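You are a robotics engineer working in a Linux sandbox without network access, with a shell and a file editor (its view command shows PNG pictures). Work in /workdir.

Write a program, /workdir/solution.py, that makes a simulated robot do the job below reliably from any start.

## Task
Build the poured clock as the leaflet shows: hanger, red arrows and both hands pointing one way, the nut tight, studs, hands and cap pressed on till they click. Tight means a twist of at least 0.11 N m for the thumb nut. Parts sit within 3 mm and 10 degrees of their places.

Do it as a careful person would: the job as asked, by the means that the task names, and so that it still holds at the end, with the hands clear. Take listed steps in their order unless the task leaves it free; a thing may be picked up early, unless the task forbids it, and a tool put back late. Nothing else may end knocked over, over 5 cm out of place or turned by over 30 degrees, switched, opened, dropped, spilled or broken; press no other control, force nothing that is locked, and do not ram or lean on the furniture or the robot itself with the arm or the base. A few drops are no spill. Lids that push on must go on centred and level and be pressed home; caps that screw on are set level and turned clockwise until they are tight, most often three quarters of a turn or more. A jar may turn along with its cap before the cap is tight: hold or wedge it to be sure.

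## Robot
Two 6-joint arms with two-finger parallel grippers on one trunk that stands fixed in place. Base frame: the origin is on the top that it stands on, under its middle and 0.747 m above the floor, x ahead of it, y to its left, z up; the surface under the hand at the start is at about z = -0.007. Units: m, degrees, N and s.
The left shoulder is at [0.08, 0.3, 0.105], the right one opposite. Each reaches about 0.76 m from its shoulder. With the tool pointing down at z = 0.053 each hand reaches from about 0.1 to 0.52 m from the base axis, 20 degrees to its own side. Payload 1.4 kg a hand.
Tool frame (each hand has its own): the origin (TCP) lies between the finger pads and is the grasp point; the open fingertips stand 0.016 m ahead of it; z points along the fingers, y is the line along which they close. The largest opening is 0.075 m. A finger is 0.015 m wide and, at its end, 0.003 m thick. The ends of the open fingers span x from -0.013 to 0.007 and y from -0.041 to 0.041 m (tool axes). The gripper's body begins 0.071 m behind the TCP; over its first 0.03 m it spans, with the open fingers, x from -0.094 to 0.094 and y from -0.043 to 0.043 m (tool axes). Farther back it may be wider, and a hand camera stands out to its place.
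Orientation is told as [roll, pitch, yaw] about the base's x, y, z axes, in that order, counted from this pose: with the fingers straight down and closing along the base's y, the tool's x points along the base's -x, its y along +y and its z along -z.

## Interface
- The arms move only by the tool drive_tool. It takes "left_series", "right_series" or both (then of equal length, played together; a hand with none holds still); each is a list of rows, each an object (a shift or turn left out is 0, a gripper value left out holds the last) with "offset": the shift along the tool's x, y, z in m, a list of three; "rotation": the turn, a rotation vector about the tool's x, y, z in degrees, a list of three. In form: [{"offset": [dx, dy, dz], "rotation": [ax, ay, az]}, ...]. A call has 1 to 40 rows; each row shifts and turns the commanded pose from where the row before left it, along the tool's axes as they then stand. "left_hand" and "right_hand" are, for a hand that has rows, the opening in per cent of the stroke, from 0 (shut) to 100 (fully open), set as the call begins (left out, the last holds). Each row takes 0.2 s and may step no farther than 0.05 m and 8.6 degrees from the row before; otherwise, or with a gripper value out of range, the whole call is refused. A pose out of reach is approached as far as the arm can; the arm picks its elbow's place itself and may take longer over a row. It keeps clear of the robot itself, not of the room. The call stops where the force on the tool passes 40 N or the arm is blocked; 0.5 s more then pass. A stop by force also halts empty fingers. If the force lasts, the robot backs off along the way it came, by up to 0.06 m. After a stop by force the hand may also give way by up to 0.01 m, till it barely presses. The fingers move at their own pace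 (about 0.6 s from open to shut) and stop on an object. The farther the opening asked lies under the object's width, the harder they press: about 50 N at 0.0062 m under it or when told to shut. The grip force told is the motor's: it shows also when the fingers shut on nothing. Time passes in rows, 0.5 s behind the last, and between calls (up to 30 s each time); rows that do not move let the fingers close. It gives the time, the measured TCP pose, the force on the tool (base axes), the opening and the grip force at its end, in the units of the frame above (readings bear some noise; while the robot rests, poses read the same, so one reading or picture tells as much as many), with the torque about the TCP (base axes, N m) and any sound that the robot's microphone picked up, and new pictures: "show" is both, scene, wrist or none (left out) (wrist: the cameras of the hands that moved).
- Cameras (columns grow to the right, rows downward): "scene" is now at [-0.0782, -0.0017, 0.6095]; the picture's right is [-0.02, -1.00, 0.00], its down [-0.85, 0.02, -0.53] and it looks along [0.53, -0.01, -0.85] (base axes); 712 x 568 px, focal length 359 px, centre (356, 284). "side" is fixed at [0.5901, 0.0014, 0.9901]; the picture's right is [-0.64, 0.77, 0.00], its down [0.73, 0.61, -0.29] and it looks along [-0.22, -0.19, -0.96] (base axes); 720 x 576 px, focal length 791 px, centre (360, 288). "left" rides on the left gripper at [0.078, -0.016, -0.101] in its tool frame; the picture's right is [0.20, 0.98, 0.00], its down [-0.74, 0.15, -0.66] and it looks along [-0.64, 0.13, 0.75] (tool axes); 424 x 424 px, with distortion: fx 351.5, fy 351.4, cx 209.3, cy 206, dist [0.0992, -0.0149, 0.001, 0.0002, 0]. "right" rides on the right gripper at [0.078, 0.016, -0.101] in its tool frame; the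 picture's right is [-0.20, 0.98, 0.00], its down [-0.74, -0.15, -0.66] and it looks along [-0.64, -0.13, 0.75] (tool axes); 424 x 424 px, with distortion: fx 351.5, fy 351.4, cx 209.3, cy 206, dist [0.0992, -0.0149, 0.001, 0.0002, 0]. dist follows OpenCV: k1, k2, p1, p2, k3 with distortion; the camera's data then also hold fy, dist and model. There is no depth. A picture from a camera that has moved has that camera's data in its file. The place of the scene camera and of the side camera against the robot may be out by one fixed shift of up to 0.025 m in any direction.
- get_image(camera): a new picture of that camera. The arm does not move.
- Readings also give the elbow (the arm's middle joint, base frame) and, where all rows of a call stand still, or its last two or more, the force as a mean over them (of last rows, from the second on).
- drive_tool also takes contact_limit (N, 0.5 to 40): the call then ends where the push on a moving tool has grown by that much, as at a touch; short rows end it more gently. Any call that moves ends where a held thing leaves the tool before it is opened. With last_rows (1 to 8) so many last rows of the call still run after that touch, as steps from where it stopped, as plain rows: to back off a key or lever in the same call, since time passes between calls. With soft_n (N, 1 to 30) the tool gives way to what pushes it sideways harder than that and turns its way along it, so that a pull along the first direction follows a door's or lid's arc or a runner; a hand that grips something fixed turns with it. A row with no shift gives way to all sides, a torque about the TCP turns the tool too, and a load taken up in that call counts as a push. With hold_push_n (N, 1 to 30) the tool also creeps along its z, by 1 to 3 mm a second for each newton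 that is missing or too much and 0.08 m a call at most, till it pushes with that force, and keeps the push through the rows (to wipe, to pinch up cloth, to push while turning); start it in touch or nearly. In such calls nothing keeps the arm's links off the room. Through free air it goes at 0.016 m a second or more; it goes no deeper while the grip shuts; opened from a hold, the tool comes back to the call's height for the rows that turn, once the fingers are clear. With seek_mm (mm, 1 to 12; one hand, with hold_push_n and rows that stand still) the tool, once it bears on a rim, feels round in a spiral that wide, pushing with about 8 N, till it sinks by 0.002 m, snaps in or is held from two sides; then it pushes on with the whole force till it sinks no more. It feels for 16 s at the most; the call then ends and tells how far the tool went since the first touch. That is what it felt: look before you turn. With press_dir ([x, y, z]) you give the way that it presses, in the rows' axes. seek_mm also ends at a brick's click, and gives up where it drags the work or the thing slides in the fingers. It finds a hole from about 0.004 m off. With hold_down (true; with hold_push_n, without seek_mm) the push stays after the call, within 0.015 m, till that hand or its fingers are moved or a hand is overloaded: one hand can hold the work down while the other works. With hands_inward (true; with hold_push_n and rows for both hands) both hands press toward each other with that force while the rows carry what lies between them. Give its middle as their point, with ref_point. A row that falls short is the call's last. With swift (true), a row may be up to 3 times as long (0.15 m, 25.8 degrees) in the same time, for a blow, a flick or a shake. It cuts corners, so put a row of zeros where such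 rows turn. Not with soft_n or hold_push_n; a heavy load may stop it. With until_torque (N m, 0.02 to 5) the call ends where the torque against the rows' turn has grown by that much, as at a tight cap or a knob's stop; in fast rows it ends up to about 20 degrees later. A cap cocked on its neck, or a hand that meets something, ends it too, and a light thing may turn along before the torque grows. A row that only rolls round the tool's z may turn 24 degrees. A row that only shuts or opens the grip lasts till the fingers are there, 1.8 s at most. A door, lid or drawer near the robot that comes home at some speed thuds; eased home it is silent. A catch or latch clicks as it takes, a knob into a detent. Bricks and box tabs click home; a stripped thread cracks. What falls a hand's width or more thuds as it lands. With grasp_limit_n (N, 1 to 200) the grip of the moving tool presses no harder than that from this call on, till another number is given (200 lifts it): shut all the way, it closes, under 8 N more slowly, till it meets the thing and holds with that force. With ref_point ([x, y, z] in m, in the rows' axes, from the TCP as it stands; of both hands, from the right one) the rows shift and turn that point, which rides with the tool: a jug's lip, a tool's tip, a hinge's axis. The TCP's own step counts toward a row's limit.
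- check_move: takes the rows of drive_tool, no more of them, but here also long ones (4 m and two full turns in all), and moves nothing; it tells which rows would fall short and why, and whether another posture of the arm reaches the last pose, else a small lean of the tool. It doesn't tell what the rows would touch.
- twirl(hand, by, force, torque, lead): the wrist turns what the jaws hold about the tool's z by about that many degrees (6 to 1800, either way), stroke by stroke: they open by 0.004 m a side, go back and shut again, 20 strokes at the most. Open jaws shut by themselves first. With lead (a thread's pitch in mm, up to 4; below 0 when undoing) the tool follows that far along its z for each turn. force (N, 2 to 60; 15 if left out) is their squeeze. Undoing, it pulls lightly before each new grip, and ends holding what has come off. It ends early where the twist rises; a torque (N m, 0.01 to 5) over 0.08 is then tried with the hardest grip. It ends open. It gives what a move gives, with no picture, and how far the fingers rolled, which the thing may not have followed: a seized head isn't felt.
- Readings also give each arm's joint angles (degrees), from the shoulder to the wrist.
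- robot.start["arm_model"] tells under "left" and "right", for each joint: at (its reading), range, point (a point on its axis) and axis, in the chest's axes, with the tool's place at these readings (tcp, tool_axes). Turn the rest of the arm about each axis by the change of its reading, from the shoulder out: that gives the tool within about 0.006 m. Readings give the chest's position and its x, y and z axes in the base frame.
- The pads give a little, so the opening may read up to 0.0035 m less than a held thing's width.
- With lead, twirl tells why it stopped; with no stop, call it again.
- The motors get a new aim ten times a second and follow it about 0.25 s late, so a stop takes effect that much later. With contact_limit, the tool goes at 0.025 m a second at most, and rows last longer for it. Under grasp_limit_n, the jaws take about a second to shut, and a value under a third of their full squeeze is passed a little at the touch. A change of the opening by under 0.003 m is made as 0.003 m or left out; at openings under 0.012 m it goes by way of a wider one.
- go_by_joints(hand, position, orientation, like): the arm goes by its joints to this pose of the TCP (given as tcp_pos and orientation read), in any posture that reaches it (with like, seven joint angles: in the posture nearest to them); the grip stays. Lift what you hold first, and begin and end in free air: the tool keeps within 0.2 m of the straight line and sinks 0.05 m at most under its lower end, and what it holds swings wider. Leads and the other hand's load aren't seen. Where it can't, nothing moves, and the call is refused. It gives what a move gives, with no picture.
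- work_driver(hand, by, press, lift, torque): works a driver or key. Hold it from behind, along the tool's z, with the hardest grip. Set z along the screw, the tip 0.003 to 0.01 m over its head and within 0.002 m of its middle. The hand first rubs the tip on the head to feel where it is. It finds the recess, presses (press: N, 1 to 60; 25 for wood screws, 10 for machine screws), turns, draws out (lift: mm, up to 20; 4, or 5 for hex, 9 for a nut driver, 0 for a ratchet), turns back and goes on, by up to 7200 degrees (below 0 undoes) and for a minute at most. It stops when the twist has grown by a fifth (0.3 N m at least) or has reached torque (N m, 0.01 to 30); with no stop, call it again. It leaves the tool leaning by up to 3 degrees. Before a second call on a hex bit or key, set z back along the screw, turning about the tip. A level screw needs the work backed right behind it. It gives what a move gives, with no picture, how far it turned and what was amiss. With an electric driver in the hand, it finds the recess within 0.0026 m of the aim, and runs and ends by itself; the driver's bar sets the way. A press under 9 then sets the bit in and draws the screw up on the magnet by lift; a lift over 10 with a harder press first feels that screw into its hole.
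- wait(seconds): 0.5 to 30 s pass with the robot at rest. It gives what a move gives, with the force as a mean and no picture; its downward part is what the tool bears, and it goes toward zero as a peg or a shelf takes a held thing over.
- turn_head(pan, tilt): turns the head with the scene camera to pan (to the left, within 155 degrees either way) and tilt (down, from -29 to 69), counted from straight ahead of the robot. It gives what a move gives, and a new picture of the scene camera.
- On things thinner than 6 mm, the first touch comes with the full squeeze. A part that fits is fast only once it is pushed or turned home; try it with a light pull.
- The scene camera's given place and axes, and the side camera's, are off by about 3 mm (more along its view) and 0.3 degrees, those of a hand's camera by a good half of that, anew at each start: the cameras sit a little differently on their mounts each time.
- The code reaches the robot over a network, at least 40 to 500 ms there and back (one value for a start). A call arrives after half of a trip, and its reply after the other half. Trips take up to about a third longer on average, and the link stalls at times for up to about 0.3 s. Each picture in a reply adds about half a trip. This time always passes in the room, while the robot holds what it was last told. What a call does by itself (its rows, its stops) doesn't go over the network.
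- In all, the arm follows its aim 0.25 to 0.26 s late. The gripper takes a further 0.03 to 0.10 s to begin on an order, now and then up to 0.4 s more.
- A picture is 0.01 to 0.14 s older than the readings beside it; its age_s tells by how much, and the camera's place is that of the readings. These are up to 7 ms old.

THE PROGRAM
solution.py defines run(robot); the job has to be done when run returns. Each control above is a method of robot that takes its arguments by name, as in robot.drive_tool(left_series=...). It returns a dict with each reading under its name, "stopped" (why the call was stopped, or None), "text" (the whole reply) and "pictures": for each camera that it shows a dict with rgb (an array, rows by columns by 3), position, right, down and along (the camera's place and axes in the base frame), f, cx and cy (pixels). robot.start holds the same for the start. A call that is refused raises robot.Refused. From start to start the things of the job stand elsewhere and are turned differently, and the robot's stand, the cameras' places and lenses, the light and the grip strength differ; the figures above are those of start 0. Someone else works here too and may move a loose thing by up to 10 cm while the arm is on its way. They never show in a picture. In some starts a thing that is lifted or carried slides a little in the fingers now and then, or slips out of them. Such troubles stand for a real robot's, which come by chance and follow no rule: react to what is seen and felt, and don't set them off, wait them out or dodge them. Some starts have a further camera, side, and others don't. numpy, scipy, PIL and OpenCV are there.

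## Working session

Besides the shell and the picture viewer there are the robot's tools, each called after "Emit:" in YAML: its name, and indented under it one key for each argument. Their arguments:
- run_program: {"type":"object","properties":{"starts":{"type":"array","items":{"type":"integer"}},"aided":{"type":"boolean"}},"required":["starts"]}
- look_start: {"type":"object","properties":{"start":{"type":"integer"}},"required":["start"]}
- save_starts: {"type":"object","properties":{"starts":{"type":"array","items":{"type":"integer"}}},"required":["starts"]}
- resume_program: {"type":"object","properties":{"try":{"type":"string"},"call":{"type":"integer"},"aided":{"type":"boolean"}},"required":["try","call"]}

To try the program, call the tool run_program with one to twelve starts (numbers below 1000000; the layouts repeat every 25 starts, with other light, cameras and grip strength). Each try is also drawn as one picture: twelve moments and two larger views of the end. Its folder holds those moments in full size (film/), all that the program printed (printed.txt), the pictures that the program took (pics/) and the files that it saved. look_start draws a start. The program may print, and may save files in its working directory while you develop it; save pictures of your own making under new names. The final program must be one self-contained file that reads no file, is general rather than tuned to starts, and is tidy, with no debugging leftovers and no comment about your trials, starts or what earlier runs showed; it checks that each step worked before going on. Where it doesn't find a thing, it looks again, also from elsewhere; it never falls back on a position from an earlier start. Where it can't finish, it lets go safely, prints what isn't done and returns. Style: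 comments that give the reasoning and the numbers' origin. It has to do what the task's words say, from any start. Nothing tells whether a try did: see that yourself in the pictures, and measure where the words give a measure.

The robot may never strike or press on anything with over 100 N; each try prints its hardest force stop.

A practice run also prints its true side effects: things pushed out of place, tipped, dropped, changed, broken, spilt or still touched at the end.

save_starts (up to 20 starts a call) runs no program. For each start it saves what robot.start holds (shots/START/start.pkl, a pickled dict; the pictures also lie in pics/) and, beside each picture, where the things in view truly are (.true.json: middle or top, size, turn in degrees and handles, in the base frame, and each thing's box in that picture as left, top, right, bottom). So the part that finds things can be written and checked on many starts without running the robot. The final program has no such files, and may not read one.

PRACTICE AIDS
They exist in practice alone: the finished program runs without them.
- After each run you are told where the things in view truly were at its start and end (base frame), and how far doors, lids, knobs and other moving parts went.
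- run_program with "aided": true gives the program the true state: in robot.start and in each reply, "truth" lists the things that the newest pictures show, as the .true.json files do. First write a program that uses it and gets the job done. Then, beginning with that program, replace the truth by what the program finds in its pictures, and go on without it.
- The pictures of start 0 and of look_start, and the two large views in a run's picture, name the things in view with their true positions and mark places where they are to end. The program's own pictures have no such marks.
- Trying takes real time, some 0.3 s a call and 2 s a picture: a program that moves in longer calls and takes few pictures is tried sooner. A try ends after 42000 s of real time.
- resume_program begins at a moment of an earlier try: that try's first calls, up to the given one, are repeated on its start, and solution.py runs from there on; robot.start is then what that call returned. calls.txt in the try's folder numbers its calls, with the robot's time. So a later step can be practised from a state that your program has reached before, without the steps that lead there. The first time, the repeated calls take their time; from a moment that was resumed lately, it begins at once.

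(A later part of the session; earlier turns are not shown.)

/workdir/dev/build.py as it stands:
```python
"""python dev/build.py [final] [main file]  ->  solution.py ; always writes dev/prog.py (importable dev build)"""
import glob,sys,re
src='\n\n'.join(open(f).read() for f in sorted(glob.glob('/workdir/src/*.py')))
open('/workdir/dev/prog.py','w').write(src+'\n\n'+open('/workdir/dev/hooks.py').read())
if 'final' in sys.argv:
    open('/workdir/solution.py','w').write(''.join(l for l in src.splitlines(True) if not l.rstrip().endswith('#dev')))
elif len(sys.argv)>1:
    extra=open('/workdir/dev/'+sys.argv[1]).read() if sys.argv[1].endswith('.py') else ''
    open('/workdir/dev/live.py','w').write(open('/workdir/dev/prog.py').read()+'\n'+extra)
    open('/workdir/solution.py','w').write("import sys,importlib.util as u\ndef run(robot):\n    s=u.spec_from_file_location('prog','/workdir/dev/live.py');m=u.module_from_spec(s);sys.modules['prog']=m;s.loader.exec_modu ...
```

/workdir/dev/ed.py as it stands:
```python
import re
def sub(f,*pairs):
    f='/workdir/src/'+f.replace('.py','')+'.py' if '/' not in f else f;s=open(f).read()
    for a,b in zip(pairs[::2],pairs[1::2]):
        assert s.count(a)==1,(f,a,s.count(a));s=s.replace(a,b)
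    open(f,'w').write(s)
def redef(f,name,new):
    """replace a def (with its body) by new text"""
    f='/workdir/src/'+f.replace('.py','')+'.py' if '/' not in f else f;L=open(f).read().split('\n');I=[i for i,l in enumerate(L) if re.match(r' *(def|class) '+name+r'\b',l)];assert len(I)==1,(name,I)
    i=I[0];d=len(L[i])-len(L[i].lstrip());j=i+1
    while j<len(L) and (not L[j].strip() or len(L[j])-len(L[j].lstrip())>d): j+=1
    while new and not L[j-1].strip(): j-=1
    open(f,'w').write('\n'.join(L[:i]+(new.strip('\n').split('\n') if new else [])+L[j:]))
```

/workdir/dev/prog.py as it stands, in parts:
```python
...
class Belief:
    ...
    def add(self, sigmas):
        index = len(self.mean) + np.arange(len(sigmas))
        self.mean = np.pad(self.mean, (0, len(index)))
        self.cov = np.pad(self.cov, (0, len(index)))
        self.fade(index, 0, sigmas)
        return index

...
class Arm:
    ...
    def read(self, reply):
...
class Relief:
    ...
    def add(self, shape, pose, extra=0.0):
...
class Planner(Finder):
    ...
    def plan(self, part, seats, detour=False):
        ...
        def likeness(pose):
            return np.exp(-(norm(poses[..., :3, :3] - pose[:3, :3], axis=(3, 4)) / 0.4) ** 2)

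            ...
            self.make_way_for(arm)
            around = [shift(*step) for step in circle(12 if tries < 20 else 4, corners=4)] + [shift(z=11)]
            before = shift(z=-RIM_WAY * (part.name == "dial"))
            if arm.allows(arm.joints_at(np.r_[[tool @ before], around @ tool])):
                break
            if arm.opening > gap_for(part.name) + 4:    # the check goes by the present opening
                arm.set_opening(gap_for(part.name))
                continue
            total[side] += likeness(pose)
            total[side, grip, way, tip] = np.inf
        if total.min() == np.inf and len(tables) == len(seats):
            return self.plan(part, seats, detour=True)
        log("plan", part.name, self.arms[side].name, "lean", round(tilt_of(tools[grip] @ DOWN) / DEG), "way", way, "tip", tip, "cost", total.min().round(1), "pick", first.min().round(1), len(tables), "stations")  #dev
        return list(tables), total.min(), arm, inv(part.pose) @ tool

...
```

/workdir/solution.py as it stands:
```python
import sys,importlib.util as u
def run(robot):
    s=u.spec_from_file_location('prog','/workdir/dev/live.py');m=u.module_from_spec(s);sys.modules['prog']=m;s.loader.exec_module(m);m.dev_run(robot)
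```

```bash
cd /workdir/dev; ./E <<'X'
from ed import *
sub('i_planning','total[side] += likeness(pose)\n','total[side] += likeness(poses[grip, way, tip])\n')
X
cat > lint.py <<'X'
# undefined globals, unused names, unknown attributes, long lines
import ast, builtins, symtable, sys, re
src=open(sys.argv[1] if len(sys.argv)>1 else '/workdir/solution.py').read()
top=symtable.symtable(src,'s','exec')
defined={s.get_name() for s in top.get_symbols() if s.is_assigned() or s.is_imported() or s.is_namespace()}
used=set()
def walk(t):
    for s in t.get_symbols():
        n=s.get_name()
        if s.is_referenced() and (s.is_global() or t is top):
            used.add(n)
            if n not in defined and not hasattr(builtins,n): print('UNDEFINED',n,'in',t.get_name(),t.get_lineno())
    for c in t.get_children(): walk(c)
walk(top)
print('unused globals',sorted(defined-used))
tree=ast.parse(src)
for f in ast.walk(tree):
    if isinstance(f,ast.FunctionDef):
        st={n.id for n in ast.walk(f) if isinstance(n,ast.Name) and isinstance(n.ctx,ast.Store)}|{a.arg for a in f.args.args}
        ld={n.id for n in ast.walk(f) if isinstance(n,ast.Name) and isinstance(n.ctx,ast.Load)}
        u=st-ld-{'_','self'}
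        if u: print('unused local',f.name,u)
attrs_ld={n.attr for n in ast.walk(tree) if isinstance(n,ast.Attribute) and isinstance(n.ctx,ast.Load)}
attrs_st={n.attr for n in ast.walk(tree) if isinstance(n,ast.Attribute) and isinstance(n.ctx,ast.Store)}
meths={f.name for c in ast.walk(tree) if isinstance(c,ast.ClassDef) for f in c.body if isinstance(f,ast.FunctionDef)}
cattr={t.id for c in ast.walk(tree) if isinstance(c,ast.ClassDef) for f in c.body if isinstance(f,ast.Assign) for tt in f.targets for t in ast.walk(tt) if isinstance(t,ast.Name)}
print('unused methods',sorted(m for m in meths-attrs_ld if not m.startswith('__')))
print('attrs never read',sorted(attrs_st-attrs_ld))
selfld={n.attr for n in ast.walk(tree) if isinstance(n,ast.Attribute) and isinstance(n.ctx,ast.Load) and isinstance(n.value,ast.Name) and n.value.id in('self','arm','part','thing','picture','relief','station','seat','knob')}
print('unknown attrs',sorted(selfld-attrs_st-meths-cattr))
L=src.split('\n')
print(len(L),'lines; >110:',[i+1 for i,l in enumerate(L) if len(l)>110],'; >100:',sum(len(l)>100 for l in L))
X
python build.py final; python lint.py; cat ../src/d_vision.py
```

```text
unused globals ['_', 'run', 'wrap']
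unused methods []
attrs never read ['share']
unknown attrs ['copy']
2627 lines; >110: [1889, 2244, 2496, 2556] ; >100: 45
# ------------------------------------------------------------------ pictures

def ramp(value, zero, one):
    return np.clip((value - zero) / (one - zero), 0, 1)


def chroma(rgb):
    """Log ratios red/green and blue/green, which shade hardly changes, and log brightness."""
    level = cv2.GaussianBlur(rgb.astype(np.float32), (0, 0), 0.7) + 6
    red, green, blue = np.moveaxis(np.log(level), -1, 0)
    return np.dstack([red - green, blue - green, np.log(level.mean(2))])


def table_colour(rgb):
    """The green top is the reference that takes out a camera's colour cast. A cast trades
    red for blue, so the sum of both ratios still tells green from grey."""
    pixels = chroma(rgb)[::3, ::3].reshape(-1, 3)
    red, blue, light = pixels.T
    green = (abs(red + blue + 0.29) < 0.13) & (abs(red - blue) < 0.55) & (light > 4.2)
    return np.median(pixels[green], 0) if green.mean() > 0.06 else None


class Picture:
    def __init__(self, data, camera, reference):
        self.rgb, self.camera = data["rgb"], camera
        self.size = np.array(self.rgb.shape[1::-1])
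        self.focal = np.array([data["f"], data.get("fy", data["f"])])
        self.centre = np.array([data["cx"], data["cy"]])
        self.lens = np.array(data.get("dist", np.zeros(5)), float)
        self.clear = np.ones(self.rgb.shape[:2], np.uint8)      # 0 where the robot is in the way
        # The square root evens out the grain; colour counts half as much again as brightness.
        root = np.sqrt(self.rgb.astype(np.float32) + 4)
        self.tone = 1.5 * root - 0.5 * root.mean(2, keepdims=True)
        red, blue, light = np.moveaxis(chroma(self.rgb) - np.float32(reference), -1, 0)
        self.layers = {0: np.dstack([*self.classes(red, blue, light), *self.edge_field()])}
        glint = cv2.getStructuringElement(cv2.MORPH_ELLIPSE, (7, 7))        # glints have no tint
        self.tints = {name: cv2.morphologyEx(tint, cv2.MORPH_CLOSE, glint)
                      for name, tint in (("stud", 0.5 * red - blue), ("cap", red.copy()))}

    def classes(self, red, blue, light):
        """Membership of each colour class; the limits lie midway between the kit's colours."""
        neutral = np.hypot(red - 0.12, blue - 0.15)
        paling = 0 if isinstance(self.camera.parent, Arm) else 0.14     # of a stud seen from afar
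        return [ramp(np.hypot(red, blue), 0.12, 0.06),
                ramp(neutral, 0.11, 0.05) * ramp(light, -0.55, -0.25),
                ramp(neutral, 0.2, 0.12) * ramp(light, -0.25, -0.55),
                ramp(np.hypot(red - 0.13, blue - 0.07), 0.12, 0.06) * ramp(light, -0.45, -0.1),
                ramp(red - blue, 0.35, 0.5) * ramp(red, 0.8, 0.6) * ramp(blue, -0.65, -0.45),
                ramp(paling - blue - 0.5 * red, 0.29, 0.44) * ramp(red + paling, 0.89, 0.74),
                ramp(red, 0.5, 0.8) * ramp(blue, -0.35, -0.15) * ramp(red - blue, 0.2, 0.45),
                ramp(np.maximum(blue - 0.05, -red), 0.18, 0.35)]

    def edge_field(self):
        """Thin edges as vectors of twice their angle: blurred, lines stay and texture cancels."""
        smooth = cv2.GaussianBlur(self.tone, (0, 0), 0.9)
        dx, dy = cv2.Sobel(smooth, -1, 1, 0) / 8, cv2.Sobel(smooth, -1, 0, 1) / 8
        cosine, sine = (dx * dx - dy * dy).sum(2), 2 * (dx * dy).sum(2)
        power = np.hypot(cosine, sine) + 1e-9
        strength = np.sqrt(power)
        weight = ramp(strength, 0.06, 0.25) * ramp(
            strength / cv2.dilate(strength, np.ones((3, 3))), 0.6, 1.0) / power
        return cosine * weight, sine * weight

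    def patches(self, thing):
        """Centres and areas of the patches that have the thing's colour."""
        member = self.layers[0][..., int(thing.shape.spots[0, 3])] * self.clear
        _, labels, _, centres = cv2.connectedComponentsWithStats(
            cv2.morphologyEx(np.uint8(member > 0.3), cv2.MORPH_CLOSE, np.ones((3, 3))))
        areas = np.bincount(labels.ravel(), member.ravel())
        keep = np.flatnonzero(areas[1:] > 1.5) + 1
        return centres[keep], areas[keep]

    def project(self, points):
        """Pixels of points in camera axes; those behind it land far outside."""
        flat = points[..., :2] / np.maximum(points[..., 2:], 1e-3)
        r2 = np.minimum((flat ** 2).sum(-1, keepdims=True), 2)
        k1, k2, p1, p2, _ = self.lens
        skew = np.clip(2 * flat @ [[p2], [p1]], -0.1, 0.1)
        return (flat * (1 + k1 * r2 + k2 * r2 ** 2 + skew) + r2 * [p2, p1]) * self.focal + self.centre

    def on_level(self, pixels, z):
        """Where the pixels' rays meet a level plane, in base axes."""
        flat = cv2.undistortPoints(((pixels - self.centre) / self.focal)[:, None], np.eye(3),
                                   self.lens)[:, 0]
        pose = self.camera.pose
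        rays = np.c_[flat, np.ones(len(flat))] @ pose[:3, :3].T
        return pose[:3, 3] + rays * ((z - pose[2, 3]) / np.minimum(rays[:, 2:], -1e-3))

    def shows(self, pixels, masked=True):
        inside = ((pixels > 3) & (pixels < self.size - 4)).all(-1)
        if not masked:
            return inside
        cell = np.where(inside[..., None], pixels + 0.5, 0).astype(int)
        return inside & (self.clear[cell[..., 1], cell[..., 0]] > 0)

    def sample(self, pixels, layer, blur):
        """Values of the colour classes (0 to 7) or of the edge field (8, 9), blurred."""
        if blur not in self.layers:
            full = self.layers[0] * self.clear[..., None]
            small = full if blur < 3 else cv2.blur(full, (3, 3))[::2, ::2]
            self.layers[blur] = cv2.GaussianBlur(small, (0, 0), blur if blur < 3 else blur / 2)
        inside = self.shows(pixels, False)
        cell = np.where(inside[..., None], pixels / (1 if blur < 3 else 2) + 0.5, 0).astype(int)
        return self.layers[blur][cell[..., 1], cell[..., 0], layer] * inside

    def along_edge(self, pixels, normals, blur):
        """How much edge there is at the pixels that runs across the normals."""
        nx, ny = normals.T
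        return (self.sample(pixels, 8, blur) * (nx * nx - ny * ny)
                + self.sample(pixels, 9, blur) * 2 * nx * ny)

    def colour_match(self, poses, spots, blur):
        pixels = self.project(apply(poses, spots[:, :3]))
        return self.sample(pixels, spots[:, 3].astype(int), blur) @ spots[:, 4]

    def cover(self, knob):
        """How much more of a knob's silhouette has its tint than has not, in mm squared."""
        pose, inside = knob.within(self.camera), np.zeros_like(self.clear)
        for _, corners in knob.shape.solids:
            self.fill(inside, apply(pose, corners), 1)
        tint = self.tints[knob.name]
        ground = np.percentile(tint[cv2.dilate(inside, np.ones((15, 15))) > 0], 25)
        member = ramp(tint[inside & self.clear > 0] - ground, 0.15, 0.5)
        return (2 * member - 1).sum() * ((pose @ [*knob.shape.middle, 1])[Z] / self.focal[0]) ** 2

    def fill(self, mask, corners, value):
        """Paints a convex solid, given in camera axes, into the mask."""
        pixels = np.clip(self.project(corners), -3000, 3000).round().astype(np.int32)
        cv2.fillConvexPoly(mask, cv2.convexHull(pixels), value)

    def nearest_edges(self, pixels, normals, reach):
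        """For each pixel the offset along its normal to a near, strong edge, and its strength."""
        steps = np.arange(-reach - 1.5, reach + 1.6, 0.5)
        line = pixels[:, None] + steps[:, None] * normals[:, None]
        tone = sum(cv2.remap(self.tone, np.float32(line + k * normals[:, None, ::-1] * [-1, 1]),
                             None, cv2.INTER_CUBIC, borderMode=cv2.BORDER_REPLICATE)
                   for k in (-1, 0, 1))
        # The square root would draw an edge to its dark side, so it is undone to locate one.
        contrast, slope = (norm(t[:, 3:-1] - t[:, 1:-3] + (t[:, 4:] - t[:, :-4]) / 2, axis=2) / 6
                           for t in (tone, tone ** 2))
        before, here, after = slope[:, :-2], slope[:, 1:-1], slope[:, 2:]
        contrast, steps = contrast[:, 1:-1], steps[3:-3]
        peak = (here >= before) & (here > after) & (contrast > 0.2)
        merit = peak * np.minimum(contrast, 1.5) * np.exp(-0.5 * (steps / (0.6 * reach)) ** 2)
        best = np.arange(len(pixels)), merit.argmax(1)
        curve = np.minimum(before[best] - 2 * here[best] + after[best], -1e-6)
        offset = steps[best[1]] + peak[best] * 0.25 * (before[best] - after[best]) / curve
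        found = pixels + offset[:, None] * normals
        return offset, np.minimum(contrast[best], 1) * peak[best] * (self.along_edge(found, normals, 0) >= 0)

    def tint_edges(self, name, pixels, normals, reach):
        """The same for the edge of a knob's tint, which shade does not disturb."""
        outward = np.sign(((pixels - pixels.mean(0)) * normals).sum(1))
        steps = np.arange(-reach - 2, reach + 2.1, 0.5)
        line = pixels[:, None] + np.outer(outward, steps)[..., None] * normals[:, None]
        tint = cv2.remap(self.tints[name], np.float32(line), None, cv2.INTER_LINEAR,
                         borderMode=cv2.BORDER_REPLICATE)
        tint -= tint.min(1, keepdims=True)
        rise = np.clip(tint.max(1, keepdims=True), 0.3, 0.8)
        inside = ramp(tint / rise, 0.3, 0.7)
        offsets = outward * (steps[0] - 0.25 + inside.sum(1) / 2)
        # Against a dark ground the tint spreads by a pixel; a sharp edge there corrects that.
        nudges, sharp = self.nearest_edges(pixels + offsets[:, None] * normals, normals, 1.5)
        return offsets + 0.8 * nudges * (sharp > 0), inside[:, 0] * (1 - inside[:, -1])


def hidden(points, eye, blockers):
    """Which points (base axes) are hidden from the eye by (shape, pose) pairs."""
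    out = np.zeros(len(points), bool)
    rays = points - eye
    rays /= norm(rays, axis=1, keepdims=True)
    for shape, pose in blockers:
        size = norm(shape.corners, axis=1).max()
        near = np.flatnonzero(norm(np.cross(rays, pose[:3, 3] - eye), axis=1) < size)
        ends = apply(inv(pose), np.r_[points[near], [eye]])
        for planes, _ in shape.solids if len(near) else []:
            height = ends @ planes[:, :3].T + planes[:, 3] + 0.15
            start, end = height[:-1], height[-1]
            cut = start / (start - end + 1e-9)
            enter = np.where(start > 0, np.where(end > 0, 9, cut), 0).max(1)
            leave = np.where(end > 0, np.where(start > 0, -9, cut), 1).min(1)
            out[near] |= enter < leave
    return out


class Outline:
    """The edge points and colour spots of a thing that a picture should show."""

    def __init__(self, picture, thing, blockers):
        self.picture, self.thing = picture, thing
        pose, eye = thing.pose, picture.camera.pose[:3, 3]
        # A held thing lies partly before the fingers, so their mask won't do for it.
        masked = thing.parent is not picture.camera.parent
        blockers = [(other.shape, place) for other, place in blockers.items()
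                    if other is not thing or len(thing.shape.solids) > 1]
        if not masked and thing.shape.solids:
            blockers.append((thing.parent.shape, thing.parent.pose))
        edges = thing.shape.edges
        sight = apply(inv(pose), eye[None]) - edges[:, :3]
        left, right = (sight * edges[:, 6:9]).sum(1) > 0, (sight * edges[:, 9:12]).sum(1) > 0
        plain = (sight * (edges[:, 6:9] + edges[:, 9:12])).sum(1) > 0.7 * norm(sight, axis=1)
        edges = edges[(left ^ right) | (plain & (edges[:, 12] > 0))]    # not at a grazing angle
        self.by_tint = thing.name in KNOBS and masked and thing.root.name != "holder"
        if self.by_tint:                # only the silhouette counts
            beside = apply(pose, edges[:, :3] + 0.2 * (edges[:, 6:9] + edges[:, 9:12]))
            edges = edges[~hidden(2 * beside - eye, eye, [(thing.shape, pose)])]
        pixels = picture.project(apply(thing.within(picture.camera), edges[:, :3]))
        # Points closer than 2.5 pixels would tell the same.
        keep = np.unique(np.floor(pixels / 2.5) @ [1, 1e4], return_index=True)[1]
        total = len(keep)
        keep = keep[picture.shows(pixels[keep], masked)]
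        self.edges = edges[keep][~hidden(apply(pose, edges[keep, :3]), eye, blockers)]
        self.share = len(self.edges) / max(total, 1)
        spots = thing.shape.spots[:None if len(self.edges) else 0]
        self.spots = spots[~hidden(apply(pose, spots[:, :3]), eye, blockers)]

    def trace(self, pose):
        """Pixels and normals of the edge points, and the pixels' slopes for the thing's twist."""
        points, project = self.edges[:, :3], self.picture.project
        pixels = project(apply(pose, points))
        along = project(apply(pose, points + 0.01 * self.edges[:, 3:6])) - pixels
        normals = along[:, ::-1] * [1, -1] / (norm(along, axis=1, keepdims=True) + 1e-12)
        slopes = (project(apply(pose @ twist(1e-5 * np.eye(6)), points)) - pixels) / 1e-5
        return pixels, normals, np.moveaxis(slopes, 0, -1)

    def colour_share(self):
        """How well the spots in view have their colours; a half if there are none."""
        pose = self.thing.within(self.picture.camera)
        spots = self.spots[self.picture.shows(self.picture.project(apply(pose, self.spots[:, :3])))]
        return ((self.picture.colour_match(pose, spots, 0) + 0.05)
                / (np.maximum(spots[:, 4], 0).sum() + 0.1))


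def rough_fit(outline, riders, random, span):
    """Where the doubt spans several pixels, tries poses drawn from it against ever less
    blurred edges and colours, within some span (mm and degrees). What rides on the thing
    helps. Gives the change of the mean."""
    picture, thing = outline.picture, outline.thing
    pose, slopes = thing.seen_from(picture.camera)
    cov = slopes @ thing.belief.cov @ slopes.T + np.diag(doubt(0.01, 0.01, 0.01, 0.01) ** 2)
    root = np.linalg.cholesky(inv(inv(cov) + np.diag(doubt(span, 99, 99, span) ** -2)))
    flow = outline.trace(pose)[2].reshape(-1, 6) @ root / np.sqrt(len(outline.edges))
    _, sizes, modes = np.linalg.svd(flow, full_matrices=False)
    if sizes[0] < 1.2:
        return 0
    modes = modes @ root.T
    points, normals, spots = [], [], []
    parts = [outline] + [rider for rider in riders if len(rider.edges)]
    for part in parts:
        local = part.thing.within(thing)
        points.append(apply(local, part.edges[:, :3]))
        normals.append(part.trace(pose @ local)[1])
        spots.append(np.c_[apply(local, part.spots[:, :3]), part.spots[:, 3:]])
    points, normals, spots = (np.concatenate(a) for a in (points, normals, spots))
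    some = random.permutation(len(points))[:160]
    count = int(np.clip(40 * np.prod(np.hypot(1, sizes / 6)), 300, 2500))
    draws = random.normal(0, 1.3, (count, 6))
    draws[0] = 0
    for blur in (7, 4, 4, 2, 2, 1)[0 if sizes[0] > 12 else 2 if sizes[0] > 4 else 3:]:
        poses = pose @ twist(draws @ modes)
        pixels = picture.project(apply(poses, points[some]))
        merit = (picture.along_edge(pixels, normals[some], blur).mean(1) * (1 + 1.2 * blur)
                 + picture.colour_match(poses, spots, blur) / (1 + len(parts))
                 - 0.004 * (draws ** 2).sum(1))
        best = draws[np.argsort(-merit)[:count // 30]]
        nudge = random.normal(0, 1, (count // 2, 6)) / np.hypot(1.5, sizes / (0.5 * blur))
        draws = np.r_[best, np.resize(best, nudge.shape) + nudge]
    return thing.belief.cov @ slopes.T @ inv(cov) @ (best[0] @ modes)


def fine_fit(outline, prior):
    """Pulls the outline onto the picture's edges, as an iterated Kalman update from the mean
    prior. Gives the share of the points that then lie on an edge."""
    picture, thing, belief = outline.picture, outline.thing, outline.thing.belief
    for reach in (4, 3, 2, 1.5):
        pose, slopes = thing.seen_from(picture.camera)
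        pixels, normals, flow = outline.trace(pose)
        offsets, strength = (picture.tint_edges(thing.name, pixels, normals, reach) if outline.by_tint
                             else picture.nearest_edges(pixels, normals, reach))
        rows = np.einsum("nk,nkj->nj", normals, flow)
        misses = offsets + rows @ slopes @ (belief.mean - prior)
        # Blur makes a thing look 0.3 pixels bigger or smaller; that is not taken for distance.
        swell = ((pixels - pixels.mean(0)) * normals).sum(1)
        swell *= 0.3 / (swell.std() + abs(swell.mean()) + 1e-6)
        left = offsets
        for _ in range(3):
            # Edges are found within 0.4 pixels, but only some 60 of them err independently.
            weights = strength / (1 + (left / (0.25 * reach)) ** 2) / (1 + len(rows) / 60) / 0.16
            system = np.c_[swell, rows, misses] * np.sqrt(weights)[:, None]
            small = np.linalg.qr(np.r_[system, np.eye(1, 8), np.zeros((7, 8))], mode="r")[1:7, 1:]
            change = belief.gain(small[:, :6] @ slopes) @ small[:, 6]
            left = misses - rows @ slopes @ change
        belief.mean = prior + change
    belief.mean = prior
    belief.update(small[:, :6] @ slopes, small[:, 6])
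    return np.mean((abs(left) < (1 if outline.by_tint else 0.8)) & (strength > 0))
```

```bash
cd /workdir/runs/073_start107; grep -n -B22 -A10 TROUBLE log.txt | cut -c1-220 | head -90
```

```text
216-   p75:  hold(177 0.77 0.8 m1.0) hold(178 0.76 0.8 m1.1) move(99 0.80 0.3 m1.8) move(99 0.89 0.2 m1.2) dial(95 0.91 -0.0 m0.5) hang(81 0.88 0.1 m0.6) puck(40 0.95 0.2 m0.6) puck(38 0.95 0.2 m0.4) rubb!(31 0.71 0.4 m0
217-   off [-0.26 -0.41 23.62]
218-  c203 r 5r at [303.8  41.2  58.6] lag [-0.9 -1.1 -1.6] F [ 0.  0. -0.] op 4.4   
219-   p76:  boar(432 0.96 1.0 m0.2) dial(157 0.83 0.9 m0.3) hold(156 0.90 0.9 m0.3)
220-   p77:  hold(142 0.74 0.8 m1.5) hold(146 0.76 0.8 m0.9) dial(94 0.93 0.0 m0.4) move(84 0.71 0.6 m1.5) move(84 0.74 0.6 m1.1) hang(81 0.91 0.1 m0.3) puck(42 0.83 0.1 m1.7) puck(39 0.85 0.1 m1.2) rubb!(24 0.83 -0.0 m0
221-   off [ 0.   -0.47 16.39]
222-  c206 r 3r at [304.1  41.2  54.7] lag [-1.1 -1.   0.1] F [-2. -1.  0.] op 4.4   
223-   p78:  boar(435 0.97 1.0 m0.2) dial(170 0.85 1.0 m0.3) hold(157 0.93 0.9 m0.3)
224-   p79:  hold(129 0.76 0.8 m1.0) hold(127 0.78 0.8 m0.6) dial(93 0.95 0.0 m0.4) move(83 0.81 0.9 m1.3) move(83 0.78 0.8 m0.9) hang(79 0.76 0.1 m0.4) hang(77 0.78 0.1 m0.4) puck(41 0.90 0.1 m1.1) puck(42 0.90 0.1 m0.8
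225-   off [ 0.31 -0.24 12.44]
226-  c209 r 3r at [303.2  41.8  55.5] lag [-0.2 -0.4  2.4] F [-2.  0.  0.] op 29.5 {'right_hand': 38.666666666666664}  
227-  c210 r 8r at [317.9   5.7  56.5] lag [ 0.9 -0.2 -0.7] F [-1.  1.  0.] op 29.5   
228-  c211 r 8r at [318.3   5.4 110.9] lag [ 0.8 -0.7  4.4] F [-1. -0. -0.] op 29.5   
229-   p80:  dial(251 0.89 0.7 m1.9) puck(67 0.90 0.4 m2.0) hold(51 0.82 0.5 m2.3) hold(51 0.78 0.5 m0.6) move(45 0.76 0.5 m1.4) move!(45 0.64 0.5 m1.0)
230-   TRUE dial [286. 103.  28.] z [26. 31.] yaw 180.0 tilt 0 | est [278.8 106.5  30.5] yaw -180.0 tilt 0.3
231-== put dial call 212 real 352s cpu 30s
232-   spin 2.7
233-   TRUE dial [286. 103.  28.] z [26. 31.] yaw 180.0 tilt 0 | est [278.8 106.5  30.5] yaw -180.0 tilt 0.3
234-  c214 r 16r at [ 263.7 -299.5  378. ] lag [-1.3  1.2  2.2] F [ 1. -2. -3.] op 29.5   
235-plan steel washer left lean 16 way 1 tip 0 cost 1.5 pick 0.3 1 stations
236-  c218 l 21r at [ 184.1 -152.4   59.1] lag [-1.3 -1.2 -4.6] F [0. 1. 0.] op 39.7 {'left_hand': 52.0}  
237-   p81:  boar(299 0.94 0.9 m0.9) minu(98 0.87 1.0 m1.0) thum(74 0.99 1.0 m0.9) stee!(64 0.75 0.0 m0.2) stee!(64 0.77 0.0 m0.1) stud(40 0.97 0.8 m1.1)
238:TROUBLE the steel washer is not seen where it should be
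239-== trouble call 219 real 361s cpu 30s
240-  c220 l 3r at [ 184.9 -151.6   57.4] lag [-0.2  0.4 -2.4] F [ 0. -1.  0.] op 51.7 {'left_hand': 68.93333333333334}  
241-  c223 l 11r at [ 186.1 -151.5  118. ] lag [ 0.6  0.4 -0.7] F [-2.  3. -1.] op 51.7   
242-  c225 l 11r at [229.9 124.5 146.3] lag [-0.3  0.3 -0.8] F [ 0. -1.  1.] op 74.7 {'left_hand': 100.0}  
243-   p82:  dial(375 0.93 0.9 m1.1) hold(121 0.91 0.6 m5.1) boar(61 1.00 0.8 m1.5) move!(28 0.11 0.5 m1.2) stud(19 0.95 0.8 m0.4)
244-  c228 l 9r at [223.5 -97.5 131.7] lag [ 1.1 -1.3 -0. ] F [ 0.  2. -1.] op 74.7 {'left_hand': 100.0}  
245-   p83:  boar(476 0.96 0.8 m0.7) minu(79 0.97 1.0 m0.4) thum(84 0.99 1.0 m0.2) hour(67 0.97 0.7 m0.5) stee(55 0.82 0.0 m0.9) stee(55 0.82 0.0 m0.4) stud(29 1.00 0.7 m0.9)
246-  c231 l 5r at [ 183.8 -149.    67. ] lag [-2.9  1.6  0.6] F [-2.  2. -1.] op 74.7 {'left_hand': 100.0}  
247-   p84:  boar(329 0.94 0.9 m0.9) thum(87 0.99 1.0 m0.5) stee!(61 0.79 0.0 m0.6) stee(60 0.92 0.0 m0.7) stud(41 1.00 0.8 m0.7) hour(41 0.90 0.9 m0.7) stud(29 0.97 0.7 m1.0)
248-  c234 l 4r at [ 181.2 -141.1   66. ] lag [-1.8  1.2  2.3] F [ 1. -2.  2.] op 74.7 {'left_hand': 100.0}  
--
315-  route crowding 0.8 rows 13.1
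316-  c322 r 14r at [ 264.3 -298.3  380.2] lag [-0.8  0.4  1.5] F [ 0. -2.  3.] op 75.0   
317-  c324 l 11r at [284.   66.6 224.7] lag [-2.4 -2.  -1.9] F [-0. -0.  0.] op 74.7 {'left_hand': 100.0}  
318-   p112:  boar(173 0.94 0.9 m0.5) dial(132 0.95 0.9 m0.9) minu(67 0.99 0.9 m0.2) hour(66 0.97 0.7 m0.4) hold(43 0.95 0.8 m0.4) move!(30 0.43 0.5 m0.8) stud(18 1.00 0.7 m0.4)
319-  c326 l 8r at [362.1 150.7  67.7] lag [-0.5 -0.5 -5.2] F [ 0.  0. -0.] op 74.7 {'left_hand': 100.0}  
320-   p113:  dial(99 0.90 0.6 m0.9) hold(32 0.91 0.7 m1.2)
321-  c328 l 8r at [347.1 141.5  91.4] lag [-0.6 -0.4  4.6] F [0. 1. 1.] op 74.7 {'left_hand': 100.0}  
322-   p114:  dial(104 0.98 0.7 m0.8) hold(39 0.97 0.8 m2.0)
323-  c330 l 8r at [349.7 280.9 195.7] lag [0.7 0.1 2.8] F [ 2. -1.  2.] op 74.7 {'left_hand': 100.0}  
324-   p115: 
325-  c333 l 14r at [292.6 522.5 223.7] lag [1.3 0.4 1.4] F [1. 1. 0.] op 74.7 {'left_hand': 100.0}  
326-   p116: 
327-  c336 l 10r at [ 56.7 622.7 224.4] lag [-3.   0.   0.5] F [-0.  0. -1.] op 74.7 {'left_hand': 100.0}  
328-   p117: 
329-  c339 l 17r at [264.  303.6 385.7] lag [-2.4 -0.9  3.5] F [ 1.  2. -4.] op 74.7   
330-  c341 r 11r at [280.4 -64.  225.4] lag [ 1.2 -0.6 -2.9] F [-1. -1. -1.] op 75.0 {'right_hand': 100.0}  
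331-   p118:  dial(139 0.89 0.9 m0.5) hold(74 0.89 0.8 m0.8) boar(47 1.00 0.8 m1.5) stud(21 0.95 0.7 m0.9)
332-  c343 r 9r at [ 353.  -281.1  198.7] lag [-2.6 -0.3 -0.1] F [0. 0. 0.] op 75.0 {'right_hand': 100.0}  
333-   p119: 
334-  route crowding 2.5 rows 23.2
335-  c346 r 26r at [ 377.4 -372.4   68.4] lag [-4.6 -1.4 -2.7] F [ 0.  0. -0.] op 75.0 {'right_hand': 100.0}  
336-   p120: 
337:TROUBLE the steel washer is nowhere to be seen
338-== trouble call 347 real 516s cpu 45s
339-  c348 r 3r at [ 375.4 -373.5   67. ] lag [-2.2 -0.8  1. ] F [0. 0. 0.] op 75.0 {'right_hand': 100.0}  
340-  c349 r 11r at [ 374.3 -373.1  127.7] lag [ 1.1 -0.2  2.8] F [ 0.  0. -1.] op 75.0   
341-  route crowding 0.9 rows 20.7
342-  c350 r 23r at [266.4  30.2 143.3] lag [-0.5  3.7 -0.7] F [-0. -0.  0.] op 75.0 {'right_hand': 100.0}  
343-   p121:  dial(378 0.94 0.9 m0.6) hold(139 0.73 0.9 m2.3) hold(137 0.88 0.9 m0.3)* puck!(32 0.66 0.3 m1.9) puck!(34 0.68 0.3 m1.5) move(32 0.81 0.5 m3.0)
344-  c353 r 13r at [ 264.9 -297.9  376.8] lag [-1.1 -1.1  2.1] F [1. 2. 3.] op 75.0   
345-  c357 l 28r at [-212.9  347.7   63.6] lag [-2.2 -3.3 -1.4] F [-0.  1.  1.] op 74.7 {'left_hand': 100.0}  
346-   p122: 
347-  c361 l 32r at [306.7 124.8 136. ] lag [-1.4  0.9 -2.1] F [-2.  2. -2.] op 74.7 {'left_hand': 100.0}  
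--
393-  c419 r 11r at [ 179.9 -322.9   79.3] lag [ 1.2 -1.4  1.3] F [0. 0. 1.] op 75.0 {'right_hand': 100.0}  
394-   p140:  stud(23 0.91 0.9 m1.0)
395-  route crowding 0.6 rows 14.6
396-  c422 r 15r at [ 264.9 -297.4  381. ] lag [-1.5 -0.7  0.9] F [-1.  0. -3.] op 75.0   
397-  c424 l 11r at [282.3  66.4 225.9] lag [-0.7 -1.9 -3.2] F [ 1. -0.  0.] op 74.7 {'left_hand': 100.0}  
398-   p141:  boar(174 0.94 0.9 m0.9) dial(137 0.96 0.9 m1.5) minu(64 0.98 0.9 m0.3) hour(62 1.00 0.7 m0.2) hold(42 0.95 0.8 m0.4) move!(31 0.39 0.5 m0.3) stud(17 1.00 0.7 m0.3)
399-  c426 l 8r at [361.5 150.9  65.9] lag [ 0.2 -0.8 -3.4] F [ 0. -0.  1.] op 74.7 {'left_hand': 100.0}  
400-   p142:  dial(102 0.92 0.6 m1.1) hold(32 0.91 0.7 m0.7)
401-  c428 l 8r at [349.2 280.8 199.7] lag [-0.3  0.6 -1.5] F [ 1. -0.  0.] op 74.7 {'left_hand': 100.0}  
402-   p143: 
403-  c431 l 14r at [293.1 520.5 225.1] lag [ 0.8  2.4 -0.1] F [-0. -2. -1.] op 74.7 {'left_hand': 100.0}  
404-   p144: 
405-  c434 l 10r at [ 53.7 620.1 224. ] lag [0.1 2.5 1.1] F [ 1. -1. -1.] op 74.7 {'left_hand': 100.0}  
406-   p145: 
407-  c437 l 17r at [262.3 302.3 389. ] lag [-0.8  0.3  0.3] F [1. 1. 2.] op 74.7   
408-  c439 r 11r at [282.6 -69.9 223.3] lag [-0.9  5.4 -0.5] F [-3. -1. -3.] op 75.0 {'right_hand': 100.0}  
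409-   p146:  dial(141 0.92 0.9 m0.2) hold(72 0.79 0.8 m0.8) hold(74 0.80 0.8 m0.2) boar(56 0.96 0.8 m1.6) stud(20 1.00 0.8 m0.7)
410-  c441 r 9r at [ 351.7 -279.9  199.1] lag [-1.3 -1.5 -0.5] F [0. 1. 0.] op 75.0 {'right_hand': 100.0}  
411-   p147: 
412-  route crowding 2.5 rows 23.2
413-  c444 r 26r at [ 373.2 -371.5   68.4] lag [-0.5 -2.3 -2.6] F [-0. -0.  1.] op 75.0 {'right_hand': 100.0}  
414-   p148: 
```

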